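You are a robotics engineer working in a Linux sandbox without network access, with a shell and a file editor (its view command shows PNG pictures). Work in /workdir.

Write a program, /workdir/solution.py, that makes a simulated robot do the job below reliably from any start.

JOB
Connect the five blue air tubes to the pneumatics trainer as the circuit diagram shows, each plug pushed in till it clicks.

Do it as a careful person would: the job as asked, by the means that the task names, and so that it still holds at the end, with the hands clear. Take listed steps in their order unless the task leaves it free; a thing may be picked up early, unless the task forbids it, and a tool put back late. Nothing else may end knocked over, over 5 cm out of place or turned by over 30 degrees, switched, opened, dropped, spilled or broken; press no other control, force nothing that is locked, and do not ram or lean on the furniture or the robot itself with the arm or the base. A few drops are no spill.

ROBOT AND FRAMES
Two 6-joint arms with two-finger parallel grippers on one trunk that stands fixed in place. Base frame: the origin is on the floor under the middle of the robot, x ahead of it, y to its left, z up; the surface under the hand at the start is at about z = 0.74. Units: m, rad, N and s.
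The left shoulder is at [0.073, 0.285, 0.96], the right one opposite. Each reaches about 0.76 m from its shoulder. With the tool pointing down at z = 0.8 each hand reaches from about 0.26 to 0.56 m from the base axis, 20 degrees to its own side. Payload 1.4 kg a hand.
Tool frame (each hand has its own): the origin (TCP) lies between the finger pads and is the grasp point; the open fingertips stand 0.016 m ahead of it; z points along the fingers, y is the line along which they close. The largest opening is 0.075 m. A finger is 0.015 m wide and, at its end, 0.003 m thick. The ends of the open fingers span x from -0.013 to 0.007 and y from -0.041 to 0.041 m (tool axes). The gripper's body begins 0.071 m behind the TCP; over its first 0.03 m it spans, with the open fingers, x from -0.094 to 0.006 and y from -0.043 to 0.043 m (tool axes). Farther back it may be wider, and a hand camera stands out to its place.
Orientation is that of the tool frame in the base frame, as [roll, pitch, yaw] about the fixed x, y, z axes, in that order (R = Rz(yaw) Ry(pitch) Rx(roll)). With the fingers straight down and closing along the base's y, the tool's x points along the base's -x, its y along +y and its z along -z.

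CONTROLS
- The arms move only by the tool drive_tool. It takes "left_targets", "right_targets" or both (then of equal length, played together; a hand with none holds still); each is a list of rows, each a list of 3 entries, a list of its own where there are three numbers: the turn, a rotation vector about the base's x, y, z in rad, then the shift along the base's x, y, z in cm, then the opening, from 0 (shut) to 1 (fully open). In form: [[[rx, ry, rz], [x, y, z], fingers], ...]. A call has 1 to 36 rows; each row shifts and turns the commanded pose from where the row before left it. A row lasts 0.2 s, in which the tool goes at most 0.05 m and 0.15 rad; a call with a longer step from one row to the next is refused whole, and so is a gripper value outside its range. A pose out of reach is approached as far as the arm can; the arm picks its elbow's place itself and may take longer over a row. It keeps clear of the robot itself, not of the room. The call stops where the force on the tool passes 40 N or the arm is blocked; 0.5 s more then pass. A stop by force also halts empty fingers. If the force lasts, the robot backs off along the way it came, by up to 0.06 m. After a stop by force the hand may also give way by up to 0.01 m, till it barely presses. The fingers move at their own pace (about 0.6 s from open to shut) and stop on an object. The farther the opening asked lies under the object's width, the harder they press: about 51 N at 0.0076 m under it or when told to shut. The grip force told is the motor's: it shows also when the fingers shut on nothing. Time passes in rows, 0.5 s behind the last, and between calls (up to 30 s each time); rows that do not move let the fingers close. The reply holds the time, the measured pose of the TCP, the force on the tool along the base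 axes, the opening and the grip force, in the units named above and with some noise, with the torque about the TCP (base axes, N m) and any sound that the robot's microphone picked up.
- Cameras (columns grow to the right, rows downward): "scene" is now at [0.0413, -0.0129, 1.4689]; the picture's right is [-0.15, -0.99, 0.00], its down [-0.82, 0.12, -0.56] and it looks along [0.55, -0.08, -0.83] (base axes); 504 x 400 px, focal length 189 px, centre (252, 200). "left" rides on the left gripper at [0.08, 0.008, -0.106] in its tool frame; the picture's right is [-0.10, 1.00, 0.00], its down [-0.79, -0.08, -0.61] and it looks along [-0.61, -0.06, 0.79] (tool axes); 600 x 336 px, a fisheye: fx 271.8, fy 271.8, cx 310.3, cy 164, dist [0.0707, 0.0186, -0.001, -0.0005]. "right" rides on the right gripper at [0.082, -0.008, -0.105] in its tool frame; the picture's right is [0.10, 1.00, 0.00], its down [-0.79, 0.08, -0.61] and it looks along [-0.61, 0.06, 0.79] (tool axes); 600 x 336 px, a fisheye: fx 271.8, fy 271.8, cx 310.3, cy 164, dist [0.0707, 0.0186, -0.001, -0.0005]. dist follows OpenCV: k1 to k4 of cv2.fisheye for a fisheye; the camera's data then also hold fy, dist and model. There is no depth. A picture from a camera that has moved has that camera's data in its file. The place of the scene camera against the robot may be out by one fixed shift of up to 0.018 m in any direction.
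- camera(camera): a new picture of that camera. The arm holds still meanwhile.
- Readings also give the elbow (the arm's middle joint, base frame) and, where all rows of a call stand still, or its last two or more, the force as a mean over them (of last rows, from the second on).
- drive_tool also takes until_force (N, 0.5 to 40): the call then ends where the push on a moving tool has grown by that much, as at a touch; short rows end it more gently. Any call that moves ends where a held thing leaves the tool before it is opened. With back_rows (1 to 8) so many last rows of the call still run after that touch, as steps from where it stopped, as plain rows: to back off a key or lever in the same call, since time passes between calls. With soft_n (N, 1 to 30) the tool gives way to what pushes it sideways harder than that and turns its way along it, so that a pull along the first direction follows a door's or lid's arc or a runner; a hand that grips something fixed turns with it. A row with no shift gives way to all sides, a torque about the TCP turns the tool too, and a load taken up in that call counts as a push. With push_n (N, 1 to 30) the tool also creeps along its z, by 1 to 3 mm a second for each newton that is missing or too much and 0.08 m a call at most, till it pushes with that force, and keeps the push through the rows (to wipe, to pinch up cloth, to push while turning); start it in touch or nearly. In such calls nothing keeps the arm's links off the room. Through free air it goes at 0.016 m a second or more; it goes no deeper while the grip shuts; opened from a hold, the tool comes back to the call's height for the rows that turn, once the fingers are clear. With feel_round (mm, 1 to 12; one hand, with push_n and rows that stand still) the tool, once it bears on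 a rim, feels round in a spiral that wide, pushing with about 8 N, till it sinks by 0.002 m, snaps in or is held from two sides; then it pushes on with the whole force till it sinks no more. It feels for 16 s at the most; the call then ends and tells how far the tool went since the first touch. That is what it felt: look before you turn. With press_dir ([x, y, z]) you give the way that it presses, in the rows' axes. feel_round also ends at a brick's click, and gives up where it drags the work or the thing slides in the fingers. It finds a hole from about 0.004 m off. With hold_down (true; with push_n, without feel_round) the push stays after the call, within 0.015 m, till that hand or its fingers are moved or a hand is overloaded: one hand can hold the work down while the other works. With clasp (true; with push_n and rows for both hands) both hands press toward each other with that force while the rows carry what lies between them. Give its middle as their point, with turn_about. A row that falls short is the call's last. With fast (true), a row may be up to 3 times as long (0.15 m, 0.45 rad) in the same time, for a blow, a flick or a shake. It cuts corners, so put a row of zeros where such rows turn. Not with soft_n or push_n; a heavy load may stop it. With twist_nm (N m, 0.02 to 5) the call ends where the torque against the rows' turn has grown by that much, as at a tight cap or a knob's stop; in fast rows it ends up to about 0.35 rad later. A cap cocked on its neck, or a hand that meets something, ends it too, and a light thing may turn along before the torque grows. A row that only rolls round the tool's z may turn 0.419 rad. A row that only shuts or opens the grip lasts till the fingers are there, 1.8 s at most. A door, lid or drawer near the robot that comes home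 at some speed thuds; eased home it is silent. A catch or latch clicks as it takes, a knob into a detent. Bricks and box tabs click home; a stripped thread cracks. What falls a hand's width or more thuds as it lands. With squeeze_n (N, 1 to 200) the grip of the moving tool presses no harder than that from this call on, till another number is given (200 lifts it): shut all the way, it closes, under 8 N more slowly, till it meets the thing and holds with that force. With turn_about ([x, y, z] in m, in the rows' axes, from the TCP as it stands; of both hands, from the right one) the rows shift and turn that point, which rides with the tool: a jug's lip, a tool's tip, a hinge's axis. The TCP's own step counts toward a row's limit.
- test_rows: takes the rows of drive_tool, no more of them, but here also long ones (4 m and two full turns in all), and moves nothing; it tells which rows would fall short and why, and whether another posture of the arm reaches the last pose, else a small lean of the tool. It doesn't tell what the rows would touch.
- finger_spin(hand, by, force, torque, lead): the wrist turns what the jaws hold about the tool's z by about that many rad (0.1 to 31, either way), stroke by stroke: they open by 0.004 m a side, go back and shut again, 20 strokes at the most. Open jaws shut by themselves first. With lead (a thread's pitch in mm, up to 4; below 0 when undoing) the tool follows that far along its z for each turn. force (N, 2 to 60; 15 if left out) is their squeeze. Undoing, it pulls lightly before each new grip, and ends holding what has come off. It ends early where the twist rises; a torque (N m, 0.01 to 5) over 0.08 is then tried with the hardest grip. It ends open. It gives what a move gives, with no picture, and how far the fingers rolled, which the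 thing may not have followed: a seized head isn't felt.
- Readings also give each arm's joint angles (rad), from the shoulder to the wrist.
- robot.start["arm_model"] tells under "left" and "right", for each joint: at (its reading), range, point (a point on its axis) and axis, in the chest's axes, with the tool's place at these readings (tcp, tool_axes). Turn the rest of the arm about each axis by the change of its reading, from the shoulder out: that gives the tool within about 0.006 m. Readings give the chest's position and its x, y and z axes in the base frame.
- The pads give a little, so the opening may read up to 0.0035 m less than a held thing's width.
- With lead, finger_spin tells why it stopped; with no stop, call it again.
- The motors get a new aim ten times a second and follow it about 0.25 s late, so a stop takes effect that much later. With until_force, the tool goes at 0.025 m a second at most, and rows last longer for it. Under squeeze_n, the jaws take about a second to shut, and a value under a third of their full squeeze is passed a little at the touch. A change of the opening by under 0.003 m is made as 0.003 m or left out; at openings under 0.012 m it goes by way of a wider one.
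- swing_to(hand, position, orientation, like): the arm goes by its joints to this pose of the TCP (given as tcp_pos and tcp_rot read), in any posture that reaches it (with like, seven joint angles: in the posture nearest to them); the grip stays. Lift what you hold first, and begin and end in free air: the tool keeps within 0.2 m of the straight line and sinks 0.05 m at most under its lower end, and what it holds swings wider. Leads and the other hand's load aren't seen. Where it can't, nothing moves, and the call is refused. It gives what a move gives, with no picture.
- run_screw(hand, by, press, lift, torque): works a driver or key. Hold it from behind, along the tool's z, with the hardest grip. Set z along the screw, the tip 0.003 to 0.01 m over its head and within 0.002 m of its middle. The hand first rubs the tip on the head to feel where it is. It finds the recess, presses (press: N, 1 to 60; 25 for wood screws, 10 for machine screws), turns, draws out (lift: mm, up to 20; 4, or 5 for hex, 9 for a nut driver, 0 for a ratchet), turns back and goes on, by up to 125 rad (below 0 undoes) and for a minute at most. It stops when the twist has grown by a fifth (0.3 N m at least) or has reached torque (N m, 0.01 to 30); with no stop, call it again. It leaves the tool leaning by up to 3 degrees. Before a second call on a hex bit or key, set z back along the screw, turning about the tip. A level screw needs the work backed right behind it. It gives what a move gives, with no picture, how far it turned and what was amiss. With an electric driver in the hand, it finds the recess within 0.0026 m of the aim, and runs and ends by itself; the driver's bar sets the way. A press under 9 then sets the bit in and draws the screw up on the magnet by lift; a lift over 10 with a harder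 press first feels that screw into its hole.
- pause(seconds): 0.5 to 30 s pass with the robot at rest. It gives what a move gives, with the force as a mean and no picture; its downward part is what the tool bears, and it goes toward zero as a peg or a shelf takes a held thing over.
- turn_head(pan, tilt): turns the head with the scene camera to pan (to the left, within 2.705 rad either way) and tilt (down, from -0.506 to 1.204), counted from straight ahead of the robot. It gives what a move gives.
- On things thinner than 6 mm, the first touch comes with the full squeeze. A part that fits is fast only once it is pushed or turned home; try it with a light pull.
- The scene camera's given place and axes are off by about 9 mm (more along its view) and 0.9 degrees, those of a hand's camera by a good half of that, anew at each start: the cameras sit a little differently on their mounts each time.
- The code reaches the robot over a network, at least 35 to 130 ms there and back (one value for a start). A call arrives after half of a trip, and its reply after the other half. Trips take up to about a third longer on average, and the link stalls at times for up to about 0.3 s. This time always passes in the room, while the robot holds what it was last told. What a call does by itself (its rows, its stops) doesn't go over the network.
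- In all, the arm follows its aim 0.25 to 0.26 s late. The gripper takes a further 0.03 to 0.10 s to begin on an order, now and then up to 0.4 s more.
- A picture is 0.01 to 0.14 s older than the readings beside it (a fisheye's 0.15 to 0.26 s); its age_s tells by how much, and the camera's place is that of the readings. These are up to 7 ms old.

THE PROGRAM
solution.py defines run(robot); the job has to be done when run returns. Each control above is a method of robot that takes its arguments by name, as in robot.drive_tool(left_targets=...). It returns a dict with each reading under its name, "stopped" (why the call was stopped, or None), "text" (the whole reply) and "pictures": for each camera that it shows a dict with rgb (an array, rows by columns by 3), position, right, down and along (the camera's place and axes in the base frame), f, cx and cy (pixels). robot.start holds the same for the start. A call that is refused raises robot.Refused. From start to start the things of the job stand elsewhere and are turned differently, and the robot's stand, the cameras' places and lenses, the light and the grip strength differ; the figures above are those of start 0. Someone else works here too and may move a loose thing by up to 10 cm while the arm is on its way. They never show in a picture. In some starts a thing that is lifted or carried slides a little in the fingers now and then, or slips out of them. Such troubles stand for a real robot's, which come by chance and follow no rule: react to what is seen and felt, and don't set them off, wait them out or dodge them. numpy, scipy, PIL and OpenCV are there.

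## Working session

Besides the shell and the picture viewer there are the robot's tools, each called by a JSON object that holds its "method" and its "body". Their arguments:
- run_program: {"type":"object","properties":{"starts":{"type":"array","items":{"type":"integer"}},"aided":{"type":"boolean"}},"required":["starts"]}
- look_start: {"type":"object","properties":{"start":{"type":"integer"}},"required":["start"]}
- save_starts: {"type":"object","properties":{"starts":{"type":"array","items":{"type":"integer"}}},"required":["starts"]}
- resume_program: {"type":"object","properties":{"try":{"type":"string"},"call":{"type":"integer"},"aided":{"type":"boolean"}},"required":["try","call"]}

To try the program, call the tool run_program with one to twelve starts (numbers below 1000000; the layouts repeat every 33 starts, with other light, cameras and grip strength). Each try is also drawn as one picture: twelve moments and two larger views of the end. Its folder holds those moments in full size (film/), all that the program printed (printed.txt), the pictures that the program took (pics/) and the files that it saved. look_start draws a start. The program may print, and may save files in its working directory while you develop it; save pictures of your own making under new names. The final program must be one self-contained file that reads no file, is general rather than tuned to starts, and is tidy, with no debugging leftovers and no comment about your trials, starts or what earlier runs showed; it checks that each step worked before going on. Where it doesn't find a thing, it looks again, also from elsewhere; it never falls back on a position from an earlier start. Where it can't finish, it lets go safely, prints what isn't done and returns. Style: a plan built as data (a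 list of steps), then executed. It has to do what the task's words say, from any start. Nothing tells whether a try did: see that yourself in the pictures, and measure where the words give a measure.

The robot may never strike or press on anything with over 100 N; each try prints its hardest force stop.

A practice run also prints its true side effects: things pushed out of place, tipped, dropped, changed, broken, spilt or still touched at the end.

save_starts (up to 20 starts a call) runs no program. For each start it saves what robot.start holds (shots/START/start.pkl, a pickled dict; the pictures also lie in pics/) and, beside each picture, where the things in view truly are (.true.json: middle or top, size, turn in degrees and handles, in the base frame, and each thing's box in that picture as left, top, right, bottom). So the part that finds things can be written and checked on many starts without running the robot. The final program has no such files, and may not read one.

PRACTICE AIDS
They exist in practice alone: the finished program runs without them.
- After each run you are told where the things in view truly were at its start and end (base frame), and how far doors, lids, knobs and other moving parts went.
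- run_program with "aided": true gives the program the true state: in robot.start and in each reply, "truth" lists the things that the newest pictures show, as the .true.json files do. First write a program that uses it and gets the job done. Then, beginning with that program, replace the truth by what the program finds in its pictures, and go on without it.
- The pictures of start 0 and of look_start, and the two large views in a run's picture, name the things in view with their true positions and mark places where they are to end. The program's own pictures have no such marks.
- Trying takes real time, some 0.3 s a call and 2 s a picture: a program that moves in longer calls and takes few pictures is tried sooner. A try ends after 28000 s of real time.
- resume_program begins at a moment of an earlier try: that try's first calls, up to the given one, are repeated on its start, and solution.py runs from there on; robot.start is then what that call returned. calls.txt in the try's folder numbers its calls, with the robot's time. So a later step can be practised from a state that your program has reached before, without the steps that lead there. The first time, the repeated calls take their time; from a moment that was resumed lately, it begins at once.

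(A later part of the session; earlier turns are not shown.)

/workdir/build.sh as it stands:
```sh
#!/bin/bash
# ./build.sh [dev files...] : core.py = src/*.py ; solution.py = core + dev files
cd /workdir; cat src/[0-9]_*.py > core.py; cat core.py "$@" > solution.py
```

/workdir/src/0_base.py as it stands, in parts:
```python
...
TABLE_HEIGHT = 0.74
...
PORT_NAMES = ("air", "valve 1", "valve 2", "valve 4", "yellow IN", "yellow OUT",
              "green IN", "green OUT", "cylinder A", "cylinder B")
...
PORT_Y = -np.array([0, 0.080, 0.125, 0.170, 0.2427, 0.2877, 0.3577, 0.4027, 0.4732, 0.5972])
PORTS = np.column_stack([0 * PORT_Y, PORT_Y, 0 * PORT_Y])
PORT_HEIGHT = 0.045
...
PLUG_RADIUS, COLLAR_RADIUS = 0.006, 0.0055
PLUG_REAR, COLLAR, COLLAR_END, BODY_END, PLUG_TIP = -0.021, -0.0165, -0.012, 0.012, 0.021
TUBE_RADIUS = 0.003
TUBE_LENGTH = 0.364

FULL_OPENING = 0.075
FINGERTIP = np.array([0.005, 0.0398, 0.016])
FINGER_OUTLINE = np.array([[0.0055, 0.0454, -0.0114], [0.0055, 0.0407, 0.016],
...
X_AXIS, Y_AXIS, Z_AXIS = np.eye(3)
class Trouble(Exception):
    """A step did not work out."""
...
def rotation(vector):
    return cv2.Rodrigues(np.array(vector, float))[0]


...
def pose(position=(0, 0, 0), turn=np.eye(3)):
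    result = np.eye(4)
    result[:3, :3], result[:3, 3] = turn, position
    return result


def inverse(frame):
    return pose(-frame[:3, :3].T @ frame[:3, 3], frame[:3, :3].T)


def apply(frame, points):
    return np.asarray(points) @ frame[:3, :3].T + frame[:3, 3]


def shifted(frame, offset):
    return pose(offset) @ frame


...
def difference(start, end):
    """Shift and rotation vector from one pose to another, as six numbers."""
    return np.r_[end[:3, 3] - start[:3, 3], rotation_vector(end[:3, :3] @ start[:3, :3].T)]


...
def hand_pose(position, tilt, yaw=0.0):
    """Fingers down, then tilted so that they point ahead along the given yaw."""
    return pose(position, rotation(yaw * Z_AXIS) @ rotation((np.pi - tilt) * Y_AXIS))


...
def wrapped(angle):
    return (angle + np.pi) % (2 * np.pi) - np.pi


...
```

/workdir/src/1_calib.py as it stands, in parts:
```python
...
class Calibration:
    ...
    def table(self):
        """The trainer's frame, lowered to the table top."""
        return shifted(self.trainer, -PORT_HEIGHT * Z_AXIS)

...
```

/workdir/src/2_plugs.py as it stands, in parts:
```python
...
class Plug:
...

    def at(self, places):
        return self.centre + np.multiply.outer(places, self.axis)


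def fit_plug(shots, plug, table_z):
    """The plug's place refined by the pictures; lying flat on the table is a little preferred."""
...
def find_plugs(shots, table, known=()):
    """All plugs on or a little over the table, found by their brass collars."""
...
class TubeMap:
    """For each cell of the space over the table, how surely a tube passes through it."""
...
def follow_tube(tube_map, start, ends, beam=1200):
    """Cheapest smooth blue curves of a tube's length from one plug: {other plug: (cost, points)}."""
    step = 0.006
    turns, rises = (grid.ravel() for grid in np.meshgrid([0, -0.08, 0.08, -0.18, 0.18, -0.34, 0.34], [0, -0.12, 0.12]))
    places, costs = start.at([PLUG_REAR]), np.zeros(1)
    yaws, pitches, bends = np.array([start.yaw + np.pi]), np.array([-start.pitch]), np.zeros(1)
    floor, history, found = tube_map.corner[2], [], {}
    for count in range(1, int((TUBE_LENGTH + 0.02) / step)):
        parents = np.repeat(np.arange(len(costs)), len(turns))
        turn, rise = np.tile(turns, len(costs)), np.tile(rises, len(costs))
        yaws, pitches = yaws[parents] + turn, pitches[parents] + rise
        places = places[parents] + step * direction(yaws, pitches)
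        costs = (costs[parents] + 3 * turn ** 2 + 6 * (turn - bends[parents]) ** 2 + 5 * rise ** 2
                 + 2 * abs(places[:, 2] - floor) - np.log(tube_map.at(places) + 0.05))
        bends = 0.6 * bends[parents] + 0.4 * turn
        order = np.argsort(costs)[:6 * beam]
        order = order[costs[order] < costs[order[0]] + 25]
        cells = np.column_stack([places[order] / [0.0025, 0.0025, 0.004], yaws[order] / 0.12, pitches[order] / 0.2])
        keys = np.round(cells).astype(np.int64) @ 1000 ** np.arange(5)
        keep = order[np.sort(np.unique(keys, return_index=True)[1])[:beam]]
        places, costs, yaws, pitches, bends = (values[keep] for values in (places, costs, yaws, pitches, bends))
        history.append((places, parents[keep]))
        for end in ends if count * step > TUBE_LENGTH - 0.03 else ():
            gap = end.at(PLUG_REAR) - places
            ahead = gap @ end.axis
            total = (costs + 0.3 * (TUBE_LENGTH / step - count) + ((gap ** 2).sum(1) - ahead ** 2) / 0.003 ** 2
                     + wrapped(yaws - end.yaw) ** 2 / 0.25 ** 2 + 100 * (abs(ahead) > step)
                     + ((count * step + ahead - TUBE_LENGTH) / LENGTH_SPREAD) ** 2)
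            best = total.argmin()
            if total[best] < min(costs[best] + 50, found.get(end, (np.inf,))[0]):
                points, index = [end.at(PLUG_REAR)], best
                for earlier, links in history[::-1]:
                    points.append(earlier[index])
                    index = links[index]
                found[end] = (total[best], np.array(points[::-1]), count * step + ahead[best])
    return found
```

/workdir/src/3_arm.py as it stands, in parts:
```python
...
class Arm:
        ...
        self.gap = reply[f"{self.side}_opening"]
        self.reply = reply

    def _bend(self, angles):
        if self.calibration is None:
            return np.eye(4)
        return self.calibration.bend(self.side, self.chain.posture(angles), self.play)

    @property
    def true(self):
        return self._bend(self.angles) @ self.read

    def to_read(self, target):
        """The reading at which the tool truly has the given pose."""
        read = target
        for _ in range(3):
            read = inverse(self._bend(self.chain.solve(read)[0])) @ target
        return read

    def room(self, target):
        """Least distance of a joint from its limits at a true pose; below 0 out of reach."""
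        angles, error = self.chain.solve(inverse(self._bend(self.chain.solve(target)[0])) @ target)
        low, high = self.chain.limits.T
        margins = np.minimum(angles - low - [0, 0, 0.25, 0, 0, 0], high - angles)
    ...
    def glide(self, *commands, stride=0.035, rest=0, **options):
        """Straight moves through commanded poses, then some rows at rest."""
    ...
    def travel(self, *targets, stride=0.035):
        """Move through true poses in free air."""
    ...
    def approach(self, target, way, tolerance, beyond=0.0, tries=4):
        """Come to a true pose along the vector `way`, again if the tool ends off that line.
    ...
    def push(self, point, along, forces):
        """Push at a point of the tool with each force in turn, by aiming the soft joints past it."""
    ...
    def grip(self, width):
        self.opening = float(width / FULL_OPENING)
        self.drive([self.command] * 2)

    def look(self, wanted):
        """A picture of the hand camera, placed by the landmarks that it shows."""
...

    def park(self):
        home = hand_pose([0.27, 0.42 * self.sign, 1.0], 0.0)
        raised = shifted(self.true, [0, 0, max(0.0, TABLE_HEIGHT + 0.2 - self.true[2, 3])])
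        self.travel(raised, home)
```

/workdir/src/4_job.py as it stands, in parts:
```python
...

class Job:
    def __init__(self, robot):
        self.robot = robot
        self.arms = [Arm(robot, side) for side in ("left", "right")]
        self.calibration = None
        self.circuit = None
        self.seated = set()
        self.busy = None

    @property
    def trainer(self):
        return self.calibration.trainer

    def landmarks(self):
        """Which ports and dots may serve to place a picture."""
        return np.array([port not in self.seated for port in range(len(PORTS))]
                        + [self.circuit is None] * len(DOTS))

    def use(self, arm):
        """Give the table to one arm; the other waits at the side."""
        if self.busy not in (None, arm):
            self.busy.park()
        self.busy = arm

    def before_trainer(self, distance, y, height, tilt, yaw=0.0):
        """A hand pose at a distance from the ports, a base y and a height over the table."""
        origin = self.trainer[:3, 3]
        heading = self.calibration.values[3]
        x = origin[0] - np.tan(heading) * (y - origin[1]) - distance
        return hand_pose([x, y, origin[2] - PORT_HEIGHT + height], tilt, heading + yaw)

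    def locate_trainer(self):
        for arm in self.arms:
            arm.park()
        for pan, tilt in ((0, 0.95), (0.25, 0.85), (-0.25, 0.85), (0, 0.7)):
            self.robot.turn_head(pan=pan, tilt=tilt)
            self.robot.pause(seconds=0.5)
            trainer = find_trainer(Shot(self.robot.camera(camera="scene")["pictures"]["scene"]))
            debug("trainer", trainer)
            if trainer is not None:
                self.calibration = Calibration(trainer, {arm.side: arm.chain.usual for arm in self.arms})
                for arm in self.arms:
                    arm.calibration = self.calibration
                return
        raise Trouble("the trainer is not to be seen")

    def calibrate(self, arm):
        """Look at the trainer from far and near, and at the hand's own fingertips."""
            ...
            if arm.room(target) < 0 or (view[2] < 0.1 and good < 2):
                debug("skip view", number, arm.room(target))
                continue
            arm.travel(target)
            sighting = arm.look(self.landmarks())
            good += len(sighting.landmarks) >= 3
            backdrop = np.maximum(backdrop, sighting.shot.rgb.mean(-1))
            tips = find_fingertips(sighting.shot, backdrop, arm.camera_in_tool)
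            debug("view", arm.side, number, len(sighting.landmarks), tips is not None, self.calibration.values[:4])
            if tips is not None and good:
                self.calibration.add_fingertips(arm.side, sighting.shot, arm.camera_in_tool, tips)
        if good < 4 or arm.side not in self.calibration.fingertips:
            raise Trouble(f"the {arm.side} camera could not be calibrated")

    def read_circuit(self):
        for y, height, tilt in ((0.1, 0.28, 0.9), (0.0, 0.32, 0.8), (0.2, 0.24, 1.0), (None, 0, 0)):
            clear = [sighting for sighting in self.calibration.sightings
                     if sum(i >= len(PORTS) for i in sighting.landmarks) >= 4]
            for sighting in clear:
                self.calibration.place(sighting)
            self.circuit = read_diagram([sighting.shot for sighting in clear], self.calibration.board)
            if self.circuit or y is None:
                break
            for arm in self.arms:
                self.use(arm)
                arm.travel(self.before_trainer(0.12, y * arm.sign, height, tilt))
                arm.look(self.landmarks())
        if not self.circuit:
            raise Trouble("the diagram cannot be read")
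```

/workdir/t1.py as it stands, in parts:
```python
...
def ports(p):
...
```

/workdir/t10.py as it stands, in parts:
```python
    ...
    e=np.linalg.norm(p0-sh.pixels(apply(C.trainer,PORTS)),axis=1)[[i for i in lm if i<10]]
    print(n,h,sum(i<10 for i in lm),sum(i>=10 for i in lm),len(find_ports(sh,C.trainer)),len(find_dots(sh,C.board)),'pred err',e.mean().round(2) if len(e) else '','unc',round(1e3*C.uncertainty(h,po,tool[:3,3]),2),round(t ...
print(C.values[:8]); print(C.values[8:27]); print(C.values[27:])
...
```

```bash
cd /workdir; python - <<'E'
s=open('src/2_plugs.py').read()
s=s.replace('''        history.append((places, parents[keep]))
''','''        history.append((places, parents[keep]))
        if count == 15:
            found[None] = (np.inf, path(0))
''')
s=s.replace('''    floor, history, found = tube_map.corner[2], [], {}
''','''    floor, history, found = tube_map.corner[2], [], {}

    def path(index):
        points = []
        for earlier, links in history[::-1]:
            points.append(earlier[index])
            index = links[index]
        return np.array([start.at(PLUG_REAR)] + points[::-1])

''')
a=s.index("                points, index = [end.at(PLUG_REAR)], best"); b=s.index("    return found\n")
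s=s[:a]+"                found[end] = (total[best], path(best))\n"+s[b:]
s=s.replace('''    def at(self, places):
        return self.centre + np.multiply.outer(places, self.axis)
''','''    @property
    def frame(self):
        """x along the plug, y level."""
        return pose(self.centre, rotation(self.yaw * Z_AXIS) @ rotation(-self.pitch * Y_AXIS))

    def at(self, places):
        return self.centre + np.multiply.outer(places, self.axis)
''')
s+='''def cheapest_matching(plugs, costs):
    """Total cost and pairs of the best matching; a plug may stay single at a price."""
    if not plugs:
        return 0.0, []
    first, *rest = plugs
    total, pairs = cheapest_matching(rest, costs)
    choices = [(total + 25, pairs)]
    for other in rest:
        if (first, other) in costs:
            total, pairs = cheapest_matching([plug for plug in rest if plug is not other], costs)
            choices.append((total + costs[first, other], pairs + [(first, other)]))
    return min(choices, key=lambda choice: choice[0])


class Scene:
    """The plugs and tubes that a few pictures show, and which plugs belong together."""

    def __init__(self, shots, calibration, seated, joined):
        self.shots, self.table = shots, calibration.table
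        yaw = calibration.values[3]
        self.seated = {port: Plug(apply(calibration.trainer, PORTS[port] + SEATED * X_AXIS), yaw, 0.0)
                       for port in seated}
        self.loose = find_plugs(shots, self.table, list(self.seated.values()))
        self.plugs = self.loose + list(self.seated.values())
        self.partner = {self.seated[a]: self.seated[b] for pair in joined for a, b in (pair, pair[::-1])}
        self.open_ends = [plug for plug in self.plugs if plug not in self.partner]
        tube_map = TubeMap(shots, self.table)
        self.traces = {}
        for plug in self.plugs:
            ends = [self.partner[plug]] if plug in self.partner else self.open_ends
            self.traces[plug] = follow_tube(tube_map, plug, [end for end in ends if end is not plug])
        self.costs = {}
        for one, other in itertools.permutations(self.open_ends, 2):
            found = [self.traces[a][b][0] for a, b in ((one, other), (other, one)) if b in self.traces[a]]
            apart = np.linalg.norm(one.centre - other.centre)
            if found:
                self.costs[one, other] = np.mean(found) + 4 * (2 - len(found))
            elif apart < 0.15 and one in self.loose and other in self.loose:
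                self.costs[one, other] = 40 + 50 * abs(apart - TUBE_SPAN) + 3 * abs(wrapped(one.yaw - other.yaw))
        self.total, pairs = cheapest_matching(self.open_ends, self.costs)
        self.partner.update(pairs + [pair[::-1] for pair in pairs])

    def certainty(self, plug):
        """How much dearer the best matching is in which this plug has another partner or none."""
        link = {plug, self.partner.get(plug)}
        others = {pair: cost for pair, cost in self.costs.items() if set(pair) != link}
        return cheapest_matching(self.open_ends, others)[0] - self.total

    def curve(self, plug):
        """The tube from a plug on, to its end if that was found."""
        traces = self.traces[plug]
        return traces.get(self.partner.get(plug), traces[None])[1]

    def is_left_end(self, plug):
        """Whether the tube's bow runs to the right, seen from behind the plug."""
        if self.partner.get(plug) in self.traces[plug]:
            steps = np.diff(self.curve(plug), axis=0)
            return wrapped(np.diff(np.arctan2(steps[:, 1], steps[:, 0]))).sum() > 0
        other = self.partner[plug].centre if plug in self.partner else self.curve(plug)[-1]
        return apply(inverse(plug.frame), other)[1] < 0

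    def obstacles(self, plug):
        """Balls (x, y, z, radius, whether rigid) of everything but a plug and its bit of tube."""
        balls = [np.zeros((0, 5))]
        for other in self.plugs:
            curve = self.curve(other)
            if other is plug:
                curve = curve[10:]
            elif other is self.partner.get(plug):
                curve = curve[:30]
            if other is not plug:
                balls.append([[*centre, PLUG_RADIUS, other not in self.loose]
                              for centre in other.at(np.linspace(-0.017, 0.013, 7))])
            balls.append([[*centre, TUBE_RADIUS, False] for centre in curve])
        return np.vstack(balls)


'''
open('src/2_plugs.py','w').write(s)
s=open('src/0_base.py').read()
s=s.replace("TUBE_LENGTH = 0.364\n","TUBE_LENGTH = 0.364\nTUBE_SPAN = 0.09\nSEATED = -0.012\n")
open('src/0_base.py','w').write(s)
E
cat > src/35_grasp.py <<'E'
E
rm src/35_grasp.py; git mv 2>/dev/null; mv src/4_job.py src/5_job.py
cat > src/4_grasp.py <<'E'
# ---------------------------------------------------------------- grasps

@dataclass
class Grasp:
    """A way to take a plug: the hand's tilt against it, the place along it, the opening."""
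    arm: Arm
    plug: Plug
    tilt: float
    place: float
    gap: float
    cost: float = 0.0
    port: int = None

    @property
    def hand_on_plug(self):
        """The tool in the plug's frame, with the fingertips level with the plug's underside."""
        lowest = 0.016 * np.cos(self.tilt) + 0.0055 * np.sin(self.tilt)
        return hand_pose([self.place, 0, lowest - PLUG_RADIUS], self.tilt)

    @property
    def hand(self):
        return self.plug.frame @ self.hand_on_plug

    def hindrance(self, obstacles, table):
        """How deep the fingers, on their way down, would come into other things."""
        x, y, z = apply(inverse(self.hand), obstacles[:, :3]).T
        radius, rigid = obstacles[:, 3:].T
        front = np.interp(z, [-0.035, -0.01, 0.0085, 0.016], [-0.046, -0.024, -0.0125, -0.005])
        thickness = np.interp(z, [-0.062, -0.03, -0.008, 0.016], [0.025, 0.012, 0.004, 0.003])
        beside = np.max([front - x, x - 0.0055, z - 0.016], 0) - radius
        outside = abs(y) - self.gap / 2 - radius
        struck = np.maximum(beside, outside - np.where(rigid, thickness, 0.003))
        brushed = np.maximum(beside, outside - thickness)
        corners = [[x, side * (self.gap / 2 + 0.004), z] for side in (-1, 1)
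                   for x, z in ((0.0055, 0.016), (-0.0125, 0.0085), (-0.024, -0.01))]
        to_trainer = -apply(inverse(table) @ self.hand, corners)[:, 0].max()
        return (max(0.003 - min(struck.min(initial=1), to_trainer), 0)
                + 0.15 * max(0.003 - brushed.min(initial=1), 0))


def best_grasp(arm, plug, obstacles, table, tilts):
    """The least hindered grasp; `tilts` gives the extra cost of each tilt that may be used."""
    grasps = []
    for tilt, extra in tilts.items():
        room = arm.room(Grasp(arm, plug, tilt, -0.01, 0.03).hand)
        if room > 0.02:
            for place, gap in itertools.product((-0.010, -0.006, -0.014), (0.03, 0.024, 0.019)):
                grasp = Grasp(arm, plug, tilt, place, gap)
                grasp.cost = (400 * grasp.hindrance(obstacles, table) + extra + 2 * max(0.15 - room, 0)
                              + 40 * abs(place + 0.01) + 20 * (0.03 - gap))
                grasps.append(grasp)
    return min(grasps, key=lambda grasp: grasp.cost, default=None)


E
cat >> src/5_job.py <<'E'
    # ------------------------------------------------------------ looking

    def port_frame(self, port):
        return self.trainer @ pose(PORTS[port])

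    def arm_for(self, y):
        if self.busy is not None and y * self.busy.sign > -0.04:
            return self.busy
        return self.arms[0 if y > 0 else 1]

    def gaze(self, arm, distance, y, height, tilt):
        """A picture from the given place, or from as near to it as the arm gets."""
        for back in np.arange(0, 1.01, 0.1):
            target = self.before_trainer(distance + back * (0.2 - distance), y + back * (0.25 * arm.sign - y),
                                         height, tilt + 0.4 * back)
            if arm.room(target) > 0.03:
                break
        arm.travel(target)
        return arm.look(self.landmarks()).shot

    def survey(self, y):
        arm = self.arm_for(y)
        self.use(arm)
        arm.rise()
        y = arm.sign * np.clip(arm.sign * y, 0.0, 0.42)
        shots = [self.gaze(arm, distance, y + aside * arm.sign, height, tilt) for distance, aside, height, tilt in
                 ((0.12, 0.07, 0.17, 0.0), (0.23, 0.09, 0.18, -0.1), (0.23, -0.08, 0.18, -0.1), (0.12, -0.06, 0.17, 0.0))]
        scene = Scene(shots, self.calibration, self.seated, [pair for pair in self.circuit if set(pair) <= self.seated])
        debug_scene(scene)
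        return scene

    # ------------------------------------------------------------ choosing

    def tilts_at(self, arm, port):
        """The tilts with which an arm can push a plug into a port, with their costs."""
        if (arm, port) not in self.tilts:
            costs = {}
            for tilt, cost in TILTS.items():
                room = arm.room(self.port_frame(port) @ hand_pose([-0.022, 0, 0.011], tilt))
                if room > 0.15:
                    costs[tilt] = cost + 2 * max(0.4 - room, 0)
            self.tilts[arm, port] = costs
        return self.tilts[arm, port]

    def grasps_for(self, scene, plug, port):
        """Grasps by either arm; one that cannot go on to the port only brings the plug nearer."""
        obstacles = scene.obstacles(plug)
        for arm in self.arms:
            grasp = best_grasp(arm, plug, obstacles, scene.table, self.tilts_at(arm, port))
            if grasp:
                grasp.port = port
            elif not self.tilts_at(arm, port):
                grasp = best_grasp(arm, plug, obstacles, scene.table, {tilt: cost + 2 for tilt, cost in TILTS.items()})
            if grasp:
                yield grasp

    def landing_cost(self, first, second, seated):
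        """How badly the free plug will lie once the tube's other end is in the first port."""
        y = PORT_Y[first] + np.sign(PORT_Y[second] - PORT_Y[first]) * 0.097
        crowding = sum(max(0.05 - abs(y - PORT_Y[port]), 0) for port in seated)
        base_y = apply(self.trainer, y * Y_AXIS)[1]
        reached = any(self.tilts_at(arm, second) and base_y * arm.sign > -0.06 for arm in self.arms)
        return 30 * crowding + (0 if reached else 1.5)

    def new_tube_grasps(self, scene, pair):
        held_up = [scene.partner.get(plug) for plug in scene.seated.values()]
        for plug in scene.loose:
            if plug not in held_up:
                first, second = sorted(pair, reverse=not scene.is_left_end(plug))
                for grasp in self.grasps_for(scene, plug, first):
                    grasp.cost += (self.landing_cost(first, second, self.seated)
                                   + 4 * abs(plug.centre[1] - self.port_frame(first)[1, 3])
                                   + 2 * (plug not in scene.partner) + 5 * max(0.5 - plug.score, 0))
                    yield grasp

    def other_end_grasps(self, scene, pair):
        first, second = pair if pair[0] in self.seated else pair[::-1]
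        plug = scene.partner.get(scene.seated[first])
        debug("certainty", scene.certainty(scene.seated[first]))
        plug = debug_partner(scene, scene.seated[first], plug)
        if plug:
            yield from self.grasps_for(scene, plug, second)

    # ------------------------------------------------------------ handling

    def take(self, grasp, scene):
        """Grip the plug and lift it; returns the plug's frame in the tool's."""
        arm, table_z = grasp.arm, scene.table[2, 3]
        self.use(arm)
        arm.rise()
        arm.opening = grasp.gap / FULL_OPENING
        x, y, _ = apply(inverse(scene.table), grasp.plug.centre)
        shots = [self.gaze(arm, 0.0 - x, grasp.plug.centre[1], 0.11, 0.0)]
        arm.travel(shifted(grasp.hand @ pose(-0.04 * Z_AXIS), 0.04 * Z_AXIS), grasp.hand @ pose(-0.04 * Z_AXIS))
        shots.append(arm.look(self.landmarks()).shot)
        plug = fit_plug(shots, grasp.plug, table_z)
        debug("refit", (plug.centre - grasp.plug.centre) * 1e3, plug.score, plug.pitch, debug_error(plug.frame))
        if plug.score < 0.3:
            raise Trouble("the plug is no longer where it was seen")
        grasp.plug = plug
        hand = grasp.hand
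        arm.approach(hand @ pose(-0.012 * Z_AXIS), 0.012 * hand[:3, 2], grasp.gap / 2 - PLUG_RADIUS - 0.002)
        arm.glide(shifted(arm.to_read(hand), arm.aim_off), stride=0.005, rest=1)
        debug("at grasp", difference(hand, arm.true) * 1e3)
        arm.grip(0.0)
        debug("closed", arm.gap, difference(hand, arm.true) * 1e3)
        if not 0.008 < arm.gap < 0.0125:
            raise Trouble("the fingers did not close on the plug")
        held = inverse(arm.true) @ plug.frame
        held = pose(held[:3, 3] * [1, 0, 1], rotation(np.arctan2(-held[2, 0], held[0, 0]) * Y_AXIS))
        lifted = shifted(arm.true, [0, 0, table_z + CARRY_HEIGHT - plug.centre[2]])
        arm.travel(shifted(arm.true, 0.015 * Z_AXIS), shifted(lifted, min(-0.05 - x, 0) * X_AXIS), stride=0.02)
        return held

    def hand_for(self, held, port, depth, aside=0.0, up=0.0):
        """The tool's pose that puts the held plug's tip at a place in a port's frame."""
        return self.port_frame(port) @ pose([depth - PLUG_TIP, aside, up]) @ inverse(held)

    def insert(self, arm, held, port):
        frame = self.port_frame(port)
        arm.travel(self.hand_for(held, port, -0.09, up=CARRY_HEIGHT - PORT_HEIGHT), stride=0.025)
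        arm.look(self.landmarks())
        debug("held far", arm.gap, debug_error(arm.true @ held))
        arm.travel(self.hand_for(held, port, -0.03, up=0.01), self.hand_for(held, port, -0.012), stride=0.02)
        arm.look(self.landmarks())
        debug("held near", arm.gap, debug_error(arm.true @ held))
        tip = apply(held, PLUG_TIP * X_AXIS)

        def tip_place():
            return apply(inverse(frame) @ arm.true, tip)

        for aside, up in ((0, 0), (0, 0.002), (0, -0.002), (0.002, 0), (-0.002, 0)):
            arm.approach(self.hand_for(held, port, -0.002, aside, up), 0.010 * frame[:3, 0], 0.001)
            arm.glide(shifted(arm.to_read(self.hand_for(held, port, 0.005, aside, up)), arm.aim_off), stride=0.003, rest=1)
            debug("touch", tip_place() * 1e3)
            arm.push(tip, frame[:3, 0], [2.5, 5, 5])
            debug("probe", tip_place() * 1e3)
            if tip_place()[0] > 0.004:
                for peak in (22, 25, 28):
                    ramp = list(np.linspace(5, peak, int((peak - 5) / 4.6) + 2))
                    arm.push(tip, frame[:3, 0], ramp[1:] + [peak] + ramp[::-1])
                    snap = "snap" in arm.reply["text"]
                    debug("pulse", peak, tip_place() * 1e3, snap)
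                    if snap:
                        self.seated.add(port)
                        return
                    if arm.reply["stopped"]:
                        break
            arm.glide(arm.read, stride=0.02)
        raise Trouble(f"the plug does not go into {PORT_NAMES[port]}")

    def put_down(self, arm, held):
        """Lay the held plug on the table where both arms reach it."""
        place = pose([self.trainer[0, 3] - 0.1, -0.01 * arm.sign, self.calibration.table[2, 3] + PLUG_RADIUS + 0.002])
        arm.travel(shifted(place, (CARRY_HEIGHT - PLUG_RADIUS) * Z_AXIS) @ inverse(held), stride=0.025)
        arm.glide(arm.to_read(place @ inverse(held)), stride=0.015, rest=1)

    def let_go(self, arm):
        arm.glide(arm.read, stride=0.02, rest=1)
        arm.grip(0.024)
        arm.glide(arm.read @ pose(-0.05 * Z_AXIS), stride=0.02)
        arm.rise()

    def plug_in(self, pair):
        """Bring one more plug into one of the pair's ports."""
        started = self.seated & set(pair)
        y = np.mean([self.port_frame(port)[1, 3] for port in pair])
        if started:
            first, second = pair if pair[0] in started else pair[::-1]
            y = self.port_frame(first)[1, 3] + 0.05 * np.sign(PORT_Y[second] - PORT_Y[first])
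        for attempt in range(4):
            scene = self.survey(y)
            options = (self.other_end_grasps if started else self.new_tube_grasps)(scene, pair)
            grasp = min(options, key=lambda option: option.cost, default=None)
            if grasp is None:
                debug("no grasp")
                y = (0.25, -0.25, 0.0, 0)[attempt]
                continue
            debug("GRASP", pair, grasp.arm.side, grasp.port, grasp.plug.centre, grasp.plug.yaw, grasp.tilt, grasp.place, grasp.gap, grasp.cost)
            if not started and abs(grasp.plug.centre[1] - y) > 0.22:
                y = grasp.plug.centre[1]
                continue
            try:
                held = self.take(grasp, scene)
                if grasp.port is None:
                    self.put_down(grasp.arm, held)
                    y = 0.0
                else:
                    self.insert(grasp.arm, held, grasp.port)
                    return
            except Trouble as trouble:
                debug("TROUBLE", trouble)
            finally:
                self.let_go(grasp.arm)
        raise Trouble(f"no plug for {pair}")

    def order_of_tubes(self):
        def cost(order):
            return sum(min(self.landing_cost(*ends, sum(order[:k], ())) for ends in (pair, pair[::-1]))
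                       for k, pair in enumerate(order))

        return min(itertools.permutations(self.circuit), key=cost)


E
python - <<'E'
s=open('/workdir/src/5_job.py').read()
s=s.replace("        self.busy = None\n","        self.busy = None\n        self.tilts = {}\n",1)
s=s.replace("class Job:","TILTS = {0.3: 0.1, 0.45: 0.0, 0.6: 0.15}\nCARRY_HEIGHT = 0.065\n\n\nclass Job:")
s=s.replace('''            raise Trouble("the diagram cannot be read")


''','''            raise Trouble("the diagram cannot be read")

''')
s='\n'.join(l for l in s.split('\n') if not l.strip().startswith(('debug("view"','debug("trainer"')))
open('/workdir/src/5_job.py','w').write(s)
s=open('/workdir/src/3_arm.py').read()
a=s.index("    def park(self):")
s=s[:a]+'''    def rise(self):
        """Straight up until the hand is clear of the trainer."""
        if self.true[2, 3] < TABLE_HEIGHT + 0.1:
            self.glide(shifted(self.read, (TABLE_HEIGHT + 0.12 - self.true[2, 3]) * Z_AXIS), stride=0.03)

    def park(self):
        self.rise()
        self.travel(hand_pose([0.27, 0.42 * self.sign, 1.0], 0.0))


'''
open('/workdir/src/3_arm.py','w').write(s)
E
cat > src/9_debug.py <<'E'


ROBOT = None
def debug(*items):
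    with np.printoptions(suppress=True, precision=3, linewidth=200):
        text=' '.join(str(np.array(i) if isinstance(i, list) and i and isinstance(i[0], (float, np.floating)) else (round(float(i), 4) if isinstance(i, (float, np.floating)) else (i.round(1) if isinstance(i,np.ndarray) and i.dtype.kind=='f' and abs(i).max()>0.7 else i))) for i in items)
    if ROBOT is None: print(text)
    else: ROBOT.note(text)
def true_plugs():
    return [t for t in (getattr(ROBOT,'truth',None) or []) if t['name']=='tube plug']
def debug_error(frame):
    T=true_plugs()
    if not T: return None
    t=min(T,key=lambda t:np.linalg.norm(t['centre']-frame[:3,3]))
    return np.r_[(frame[:3,3]-t['centre'])*1e3,(np.degrees(np.arctan2(frame[1,0],frame[0,0]))-t['yaw'])%180-90,np.degrees(np.arcsin(frame[2,0])),t['tilt']-90]
def debug_scene(scene):
    if ROBOT is not None: ROBOT.scene(scene)
def debug_partner(scene,seated,plug):
    T=true_plugs()
    if len(T)%2 or not T: return plug
    i=int(np.argmin([np.linalg.norm(t['centre']-seated.centre) for t in T])); c=np.array(T[i^1]['centre'])
    right=min(scene.loose,key=lambda p:np.linalg.norm(p.centre-c),default=None)
    if right is None or np.linalg.norm(right.centre-c)>0.012: debug('PARTNER NOT FOUND',c); return plug
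    debug('partner','ok' if right is plug else 'WRONG',(c-seated.centre)*1e3,np.degrees(right.yaw))
    return right
E
cat > dev_log.py <<'E'

import pickle, traceback
class Logged:
    """robot proxy that records every call"""
    def __init__(s, robot):
        global ROBOT
        ROBOT=s; s._r=robot; s.start=robot.start; s.Refused=robot.Refused; s.log=[('start',{},robot.start)]; s.truth=robot.start.get('truth'); s.notes=[]; s.scenes=[]; s.extra={}
    def __getattr__(s, name):
        def call(**kw):
            r=getattr(s._r,name)(**kw); s.log.append((name,kw,r))
            if name=='camera': s.truth=r.get('truth')
            if 'heard' in r['text'] and 'snap' not in r['text']: s.note('HEARD '+r['text'].split('heard')[1][:60])
            return r
        return call
    def note(s,text): s.notes.append(f'{len(s.log)-1} {text}')
    def scene(s,scene):
        s.scenes.append((len(s.log)-1,[(sh.read_frame,sh.frame) for sh in scene.shots],sorted(scene.seated)))
    def dump(s,extra=None):
        open('notes.txt','w').write('\n'.join(s.notes)+'\n'); pickle.dump((s.log,dict(s.extra,scenes=s.scenes,extra=extra)),open('log.pkl','wb'))
E
cat > dev_run.py <<'E'
def run(robot):
    robot=Logged(robot); job=Job(robot)
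    try:
        job.locate_trainer()
        for arm in job.arms: job.calibrate(arm)
        job.read_circuit()
        order=job.order_of_tubes(); debug('order',order,job.trainer[:3,3])
        for pair in order:
            job.plug_in(pair); job.plug_in(pair)
        job.busy.park(); robot.camera(camera='scene')
    except Exception: debug(traceback.format_exc()); print(traceback.format_exc()[-200:])
    finally: print('seated',len(job.seated),'calls',len(robot.log)); robot.dump(job.calibration.values)
E
./build.sh dev_log.py dev_run.py; python -c "import solution"
```

```text
(no output)
```

{"method": "run_program", "body": {"starts": [0,9], "aided": true}}

```text
start 0: the program ran to its end; ended at 543 s after 440 calls; force stops 0; side effects: none; picture: runs/019_start0/film.png
truly, at the start (base frame, m): blue air tube middle [0.329, 0.242, 0.744]; tube plug middle [0.438, 0.276, 0.746], turned -94.0 degrees; tube plug middle [0.432, 0.193, 0.746], turned -94.0 degrees; blue air tube middle [0.337, 0.069, 0.745]; tube plug middle [0.452, 0.058, 0.746], turned -116.0 degrees; tube plug middle [0.41, -0.017, 0.747], turned -117.0 degrees; blue air tube middle [0.417, -0.031, 0.744]; tube plug middle [0.522, 0.014, 0.746], turned -88.0 degrees; tube plug middle [0.524, -0.07, 0.746], turned -88.0 degrees; blue air tube middle [0.402, -0.141, 0.744]; tube plug middle [0.514, -0.117, 0.746], turned -100.0 degrees; tube plug middle [0.5, -0.2, 0.746], turned -100.0 degrees; blue air tube middle [0.391, -0.369, 0.744]; tube plug middle [0.504, -0.36, 0.746], turned -107.0 degrees; tube plug middle [0.48, -0.44, 0.746], turned -107.0 degrees; circuit diagram middle [0.717, -0.091, 0.873], turned -93.0 degrees
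truly, at the end (base frame, m): blue air tube middle [0.42, 0.163, 0.756]; tube plug middle [0.521, 0.221, 0.746], turned -82.0 degrees; tube plug middle [0.529, 0.125, 0.785], turned -90.0 degrees; blue air tube middle [0.337, 0.069, 0.745]; tube plug middle [0.452, 0.059, 0.746], turned -116.0 degrees; tube plug middle [0.41, -0.017, 0.747], turned -117.0 degrees; blue air tube middle [0.417, -0.031, 0.744]; tube plug middle [0.522, 0.014, 0.746], turned -88.0 degrees; tube plug middle [0.524, -0.07, 0.746], turned -88.0 degrees; blue air tube middle [0.402, -0.141, 0.744]; tube plug middle [0.514, -0.117, 0.746], turned -100.0 degrees; tube plug middle [0.5, -0.2, 0.746], turned -100.0 degrees; blue air tube middle [0.391, -0.369, 0.744]; tube plug middle [0.504, -0.36, 0.746], turned -107.0 degrees; tube plug middle [0.48, -0.44, 0.746], turned -107.0 degrees; circuit diagram middle [0.717, -0.091, 0.873], turned -93.0 degrees
b.plug_in(pair); job.plug_in(pair)
                       ~~~~~~~~~~~^^^^^^
  File "solution.py", line 1379, in plug_in
    raise Trouble(f"no plug for {pair}")
<run_path>.Trouble: no plug for (0, 1)

seated 1 calls 441

start 9: the program ran to its end; ended at 271 s after 223 calls; force stops 0; side effects: none; picture: runs/019_start9/film.png
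truly, at the start (base frame, m): blue air tube middle [0.314, 0.141, 0.746]; tube plug middle [0.405, 0.208, 0.746], turned -76.0 degrees; tube plug middle [0.428, 0.129, 0.746], turned -74.0 degrees; blue air tube middle [0.383, 0.108, 0.744]; tube plug middle [0.493, 0.13, 0.746], turned -101.0 degrees; tube plug middle [0.481, 0.047, 0.746], turned -101.0 degrees; blue air tube middle [0.343, -0.06, 0.744]; tube plug middle [0.42, 0.024, 0.746], turned -64.0 degrees; tube plug middle [0.457, -0.051, 0.746], turned -64.0 degrees; blue air tube middle [0.347, -0.177, 0.744]; tube plug middle [0.462, -0.177, 0.746], turned -112.0 degrees; tube plug middle [0.43, -0.255, 0.746], turned -112.0 degrees; blue air tube middle [0.371, -0.407, 0.744]; tube plug middle [0.452, -0.327, 0.746], turned -67.0 degrees; tube plug middle [0.485, -0.404, 0.746], turned -67.0 degrees
truly, at the end (base frame, m): blue air tube middle [0.425, 0.215, 0.756]; tube plug middle [0.529, 0.255, 0.785], turned -90.0 degrees; tube plug middle [0.531, 0.188, 0.753], turned -80.0 degrees; blue air tube middle [0.383, 0.108, 0.744]; tube plug middle [0.493, 0.13, 0.746], turned -101.0 degrees; tube plug middle [0.481, 0.047, 0.746], turned -101.0 degrees; blue air tube middle [0.343, -0.06, 0.744]; tube plug middle [0.42, 0.024, 0.746], turned -64.0 degrees; tube plug middle [0.457, -0.051, 0.746], turned -64.0 degrees; blue air tube middle [0.347, -0.177, 0.744]; tube plug middle [0.462, -0.177, 0.746], turned -112.0 degrees; tube plug middle [0.43, -0.255, 0.746], turned -112.0 degrees; blue air tube middle [0.371, -0.407, 0.744]; tube plug middle [0.452, -0.327, 0.746], turned -67.0 degrees; tube plug middle [0.485, -0.404, 0.746], turned -67.0 degrees; circuit diagram middle [0.722, 0.009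, 0.873], turned -91.0 degrees
           ~~~~~~~~~~~~^^
Refused: row 1 steps farther than a row can; nothing moved

seated 1 calls 223
```

```bash
cd /workdir; cut -c1-170 runs/019_start0/notes.txt | head -70; echo; cut -c1-170 runs/019_start9/notes.txt | head -60
```

```text
35 diagram [(0, 1), (2, 6), (3, 4), (5, 8), (7, 9)] [1.    0.971 1.    0.978 1.   ] 0.4871
35 order ((0, 1), (2, 6), (3, 4), (5, 8), (7, 9)) [0.5 0.2 0.8]
45 GRASP (0, 1) left 1 [0.4 0.2 0.7] -0.0803 0.45 -0.01 0.03 0.2736
49 refit [ 0.286 -0.277  0.443] 0.6239 -0.0126 [-0.3 -0.  -1.2 -0.1 -0.7  0. ]
51   approach [ 0.7 -1.8  0.4] -0.3872
52 at grasp [-0.4  1.4  1.1 -1.7  0.6  1.6]
53 closed 0.0103 [ 0.7  1.   1.1 -2.  -1.4  1.5]
56 held far 0.0103 [-0.1  0.6 -0.8  0.6 -0.   1. ]
58 held near 0.0103 [-0.7 -0.9 -1.2 -0.2  0.3  1. ]
60   approach [ 0.   0.3 -1.2] -0.4485
62   approach [ 0.     0.108 -0.476] -0.1488
63 touch [ 0.229 -0.497 -0.383]
64 probe [3.7 0.3 0.3]
67   approach [-0.001 -0.588  0.529] -0.9326
68 touch [ 0.4 -0.8 -2.3]
69 probe [3.3 0.8 0.8]
72   approach [ 0.   0.2 -0.9] -0.2657
73 touch [ 0.6  0.4 -2. ]
74 probe [ 2.5  1.3 -0.7]
77   approach [0.  0.6 1.9] -1.6721
79   approach [ 0.   1.2 -1. ] -0.6713
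81   approach [-0.001 -0.515 -0.08 ] -1.3737
82 touch [ 0.4  2.1 -1.8]
83 probe [ 1.6  3.  -0.7]
86   approach [-0.  -1.5 -0.6] -0.2266
88   approach [-0.  -0.9 -0.3] -0.0258
89 touch [ 0.2 -2.3 -0.1]
90 probe [3.3 0.2 0.8]
91 TROUBLE the plug does not go into valve 1
103 GRASP (0, 1) left 1 [0.5 0.1 0.7] 0.2204 0.45 -0.01 0.03 0.0688
107 refit [ 7.3  0.7 -5. ] 0.6135 0.0375 [ 6.3  1.  -6.3  0.1  2.2  0. ]
109   approach [1.  2.  0.8] -0.9896
110 at grasp [-2.1 -1.9  5.1 -2.3  2.4 -0.7]
111 closed 0.0103 [-0.9 -2.   5.3 -0.9  2.8 -4.7]
114 held far 0.0103 [ 5.3  0.4 -4.5  0.5 -0.5 -2. ]
116 held near 0.0103 [ 6.  -0.3 -5.5 -0.2  0.6 -1. ]
118   approach [ 0.   0.2 -1.2] -0.8558
120   approach [-0.    -0.355  0.414] -1.4563
121 touch [3.2 0.2 0.4]
122 probe [8.  0.9 2.5]
123 pulse 22 [8.2 1.1 3.1] False
124 pulse 25 [8.3 1.6 3.7] False
125 stopped left stopped in row 9 (left hand): the arm was blocked; the commanded pose is now the measured one
125 pulse 28 [-8.8  6.6 -0.8] False
128   approach [-0.  -2.7 -1.4] 8.7608
130   approach [-0.  -2.2  0.2] 8.3612
132   approach [-0.  -1.1 -0.8] 9.0623
134   approach [-0.001 -0.563 -0.478] 8.7628
135 touch [ 8.4 -0.6 -4.3]
136 probe [13.5  1.1 -2.4]
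137 stopped left stopped in row 7 (left hand): the arm was blocked; the commanded pose is now the measured one
137 pulse 22 [15.9  0.3 -3.3] True
149 certainty 38.0732
149 partner ok [-56.3 136.8 -37.4] 32.738
149 GRASP (0, 1) left 0 [0.5 0.3 0.7] 0.5714 0.45 -0.01 0.03 0.0
153 refit [-0.8 -1.5  1.5] 0.6671 -0.0194 [-1.3  0.1 -0.6 -0.  -1.1  0. ]
155   approach [-7.4  0.5 -2.7] 0.282
157   approach [-3.8 -0.1 -1.5] 0.3391
158 at grasp [  2.6  -0.4   0.5  33.9 -25.3  12.6]
159 closed 0.0106 [  3.4  -0.3   0.9  29.  -25.6  13.5]
162 held far 0.0106 [-2.8  0.7 -1.1  0.6  1.8  4. ]
164 held near 0.0106 [-3.3  0.  -0.9  0.4  2.1  4. ]
166   approach [-0.  -0.3  3.9] -2.2925
168   approach [ 0.   0.7 -1.4] 0.7082
170   approach [-0.  -0.4  2.5] -2.7926
172   approach [ 0.   1.  -2.6] 0.2084
173 touch [-0.8  0.8 -0.8]
174 probe [1.1 1.6 0.7]
177   approach [-0.  -0.1 -0.9] 0.3306
178 touch [-0.463  0.525  0.656]

35 diagram [(0, 1), (2, 6), (3, 4), (5, 8), (7, 9)] [1.    0.964 1.    0.978 1.   ] 0.5649
35 order ((0, 1), (2, 6), (3, 4), (5, 8), (7, 9)) [0.5 0.3 0.8]
45 GRASP (0, 1) left 0 [0.4 0.2 0.7] 0.2412 0.45 -0.01 0.03 0.1876
49 refit [-0.8 -0.3  1.2] 0.6236 -0.0194 [-1.4 -0.8  0.  -0.2 -1.1  0. ]
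51   approach [ 0.563 -0.094  0.241] -1.4599
52 at grasp [-1.2  0.2  1.8  3.7  0.9  3.2]
53 closed 0.0105 [-1.3  0.1  1.8  3.9 -0.   1.2]
56 held far 0.0105 [-1.2  0.   0.   0.6  0.3  2. ]
58 held near 0.0105 [-1.8 -0.8 -0.3  0.8  0.3  2. ]
60   approach [ 0.   1.3 -0.9] -0.4849
62   approach [ 0.   0.8 -0.6] 0.4143
63 touch [ 0.116 -0.068 -0.491]
64 probe [ 2.7 -0.2  0.6]
67   approach [ 0.   0.3 -0.7] -0.8723
68 touch [ 0.  -0.8 -0.7]
69 probe [ 3.  -0.7  0.3]
72   approach [ 0.     0.25  -0.635] -1.5007
73 touch [-0.1 -0.4 -1.4]
74 probe [ 3.  -0.6  0.1]
77   approach [-0.  -0.8  1.2] -1.6823
79   approach [-0.001 -0.477 -0.038] -2.4818
80 touch [-0.2  2.8 -1.5]
81 probe [ 1.2  2.8 -1.4]
84   approach [0.  0.5 1.2] -1.7918
86   approach [-0.001 -0.614 -0.134] -1.7936
87 touch [-0.3 -1.3 -1. ]
88 probe [ 2.9 -1.3  0.4]
89 TROUBLE the plug does not go into air
101 GRASP (0, 1) left 0 [0.5 0.2 0.7] -0.4149 0.45 -0.01 0.03 0.1332
105 refit [ 1.6 -0.4 -1.8] 0.6286 0.0137 [ 0.3 -1.  -2.5 -0.   0.8  0. ]
107   approach [ 1.5 -0.9  0.9] -1.9715
108 at grasp [-2.8  1.1  2.6  4.8  1.9  0.2]
109 closed 0.0105 [-2.2  0.3  2.8 -1.6  2.4  0.1]
112 held far 0.0102 [ 0.9 -0.1 -1.5 -0.7 -0.5 -1. ]
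114 held near 0.0105 [ 0.1 -1.3 -2.   0.   0.1  0. ]
116   approach [0.  0.8 0. ] -1.7853
117 touch [ 1.  -0.6 -1.3]
118 probe [ 4.3  0.  -0.1]
119 pulse 22 [11.8 -0.6  0. ] True
131 certainty 40.198
131 partner ok [ -98.4 -153.8  -37.1] -47.9386
131 GRASP (0, 1) left 1 [0.4 0.1 0.7] -0.8367 0.45 -0.01 0.03 0.0
135 refit [ 0.025  0.277 -0.329] 0.7053 -0.0803 [-1.1  0.3 -0.5  1.2 -4.6 -5. ]
137   approach [ 2.5 -1.7  1.1] -1.1957
138 at grasp [-1.1  1.3  1.7  4.9  0.   3.8]
139 closed 0.0105 [-0.5  0.5  1.7 -0.6  0.1  3.4]
142 held far 0.0105 [-2.4  0.2 -0.4  0.  -0.   0. ]
144 held near 0.0105 [-1.6 -0.4 -1.   0.2  0.5  1. ]
146   approach [ 0.001  0.359 -0.55 ] -0.2458
147 touch [-0.3 -0.6 -4.3]
148 probe [ 1.   0.3 -2.6]
151   approach [ 0.   1.3 -1.3] -0.0293
153   approach [0.  0.9 0.4] -0.13
154 touch [-2.5  0.1 -2.8]
155 probe [ 1.6  0.7 -0.9]
158   approach [ 0.   0.7 -1.1] 0.1398
160   approach [ 0.   0.3 -0.7] -0.561
161 touch [ 0.3 -0.6 -2.4]
162 probe [ 3.3  0.1 -0.1]
165   approach [ 0.001  0.623 -0.455] -1.5484
```

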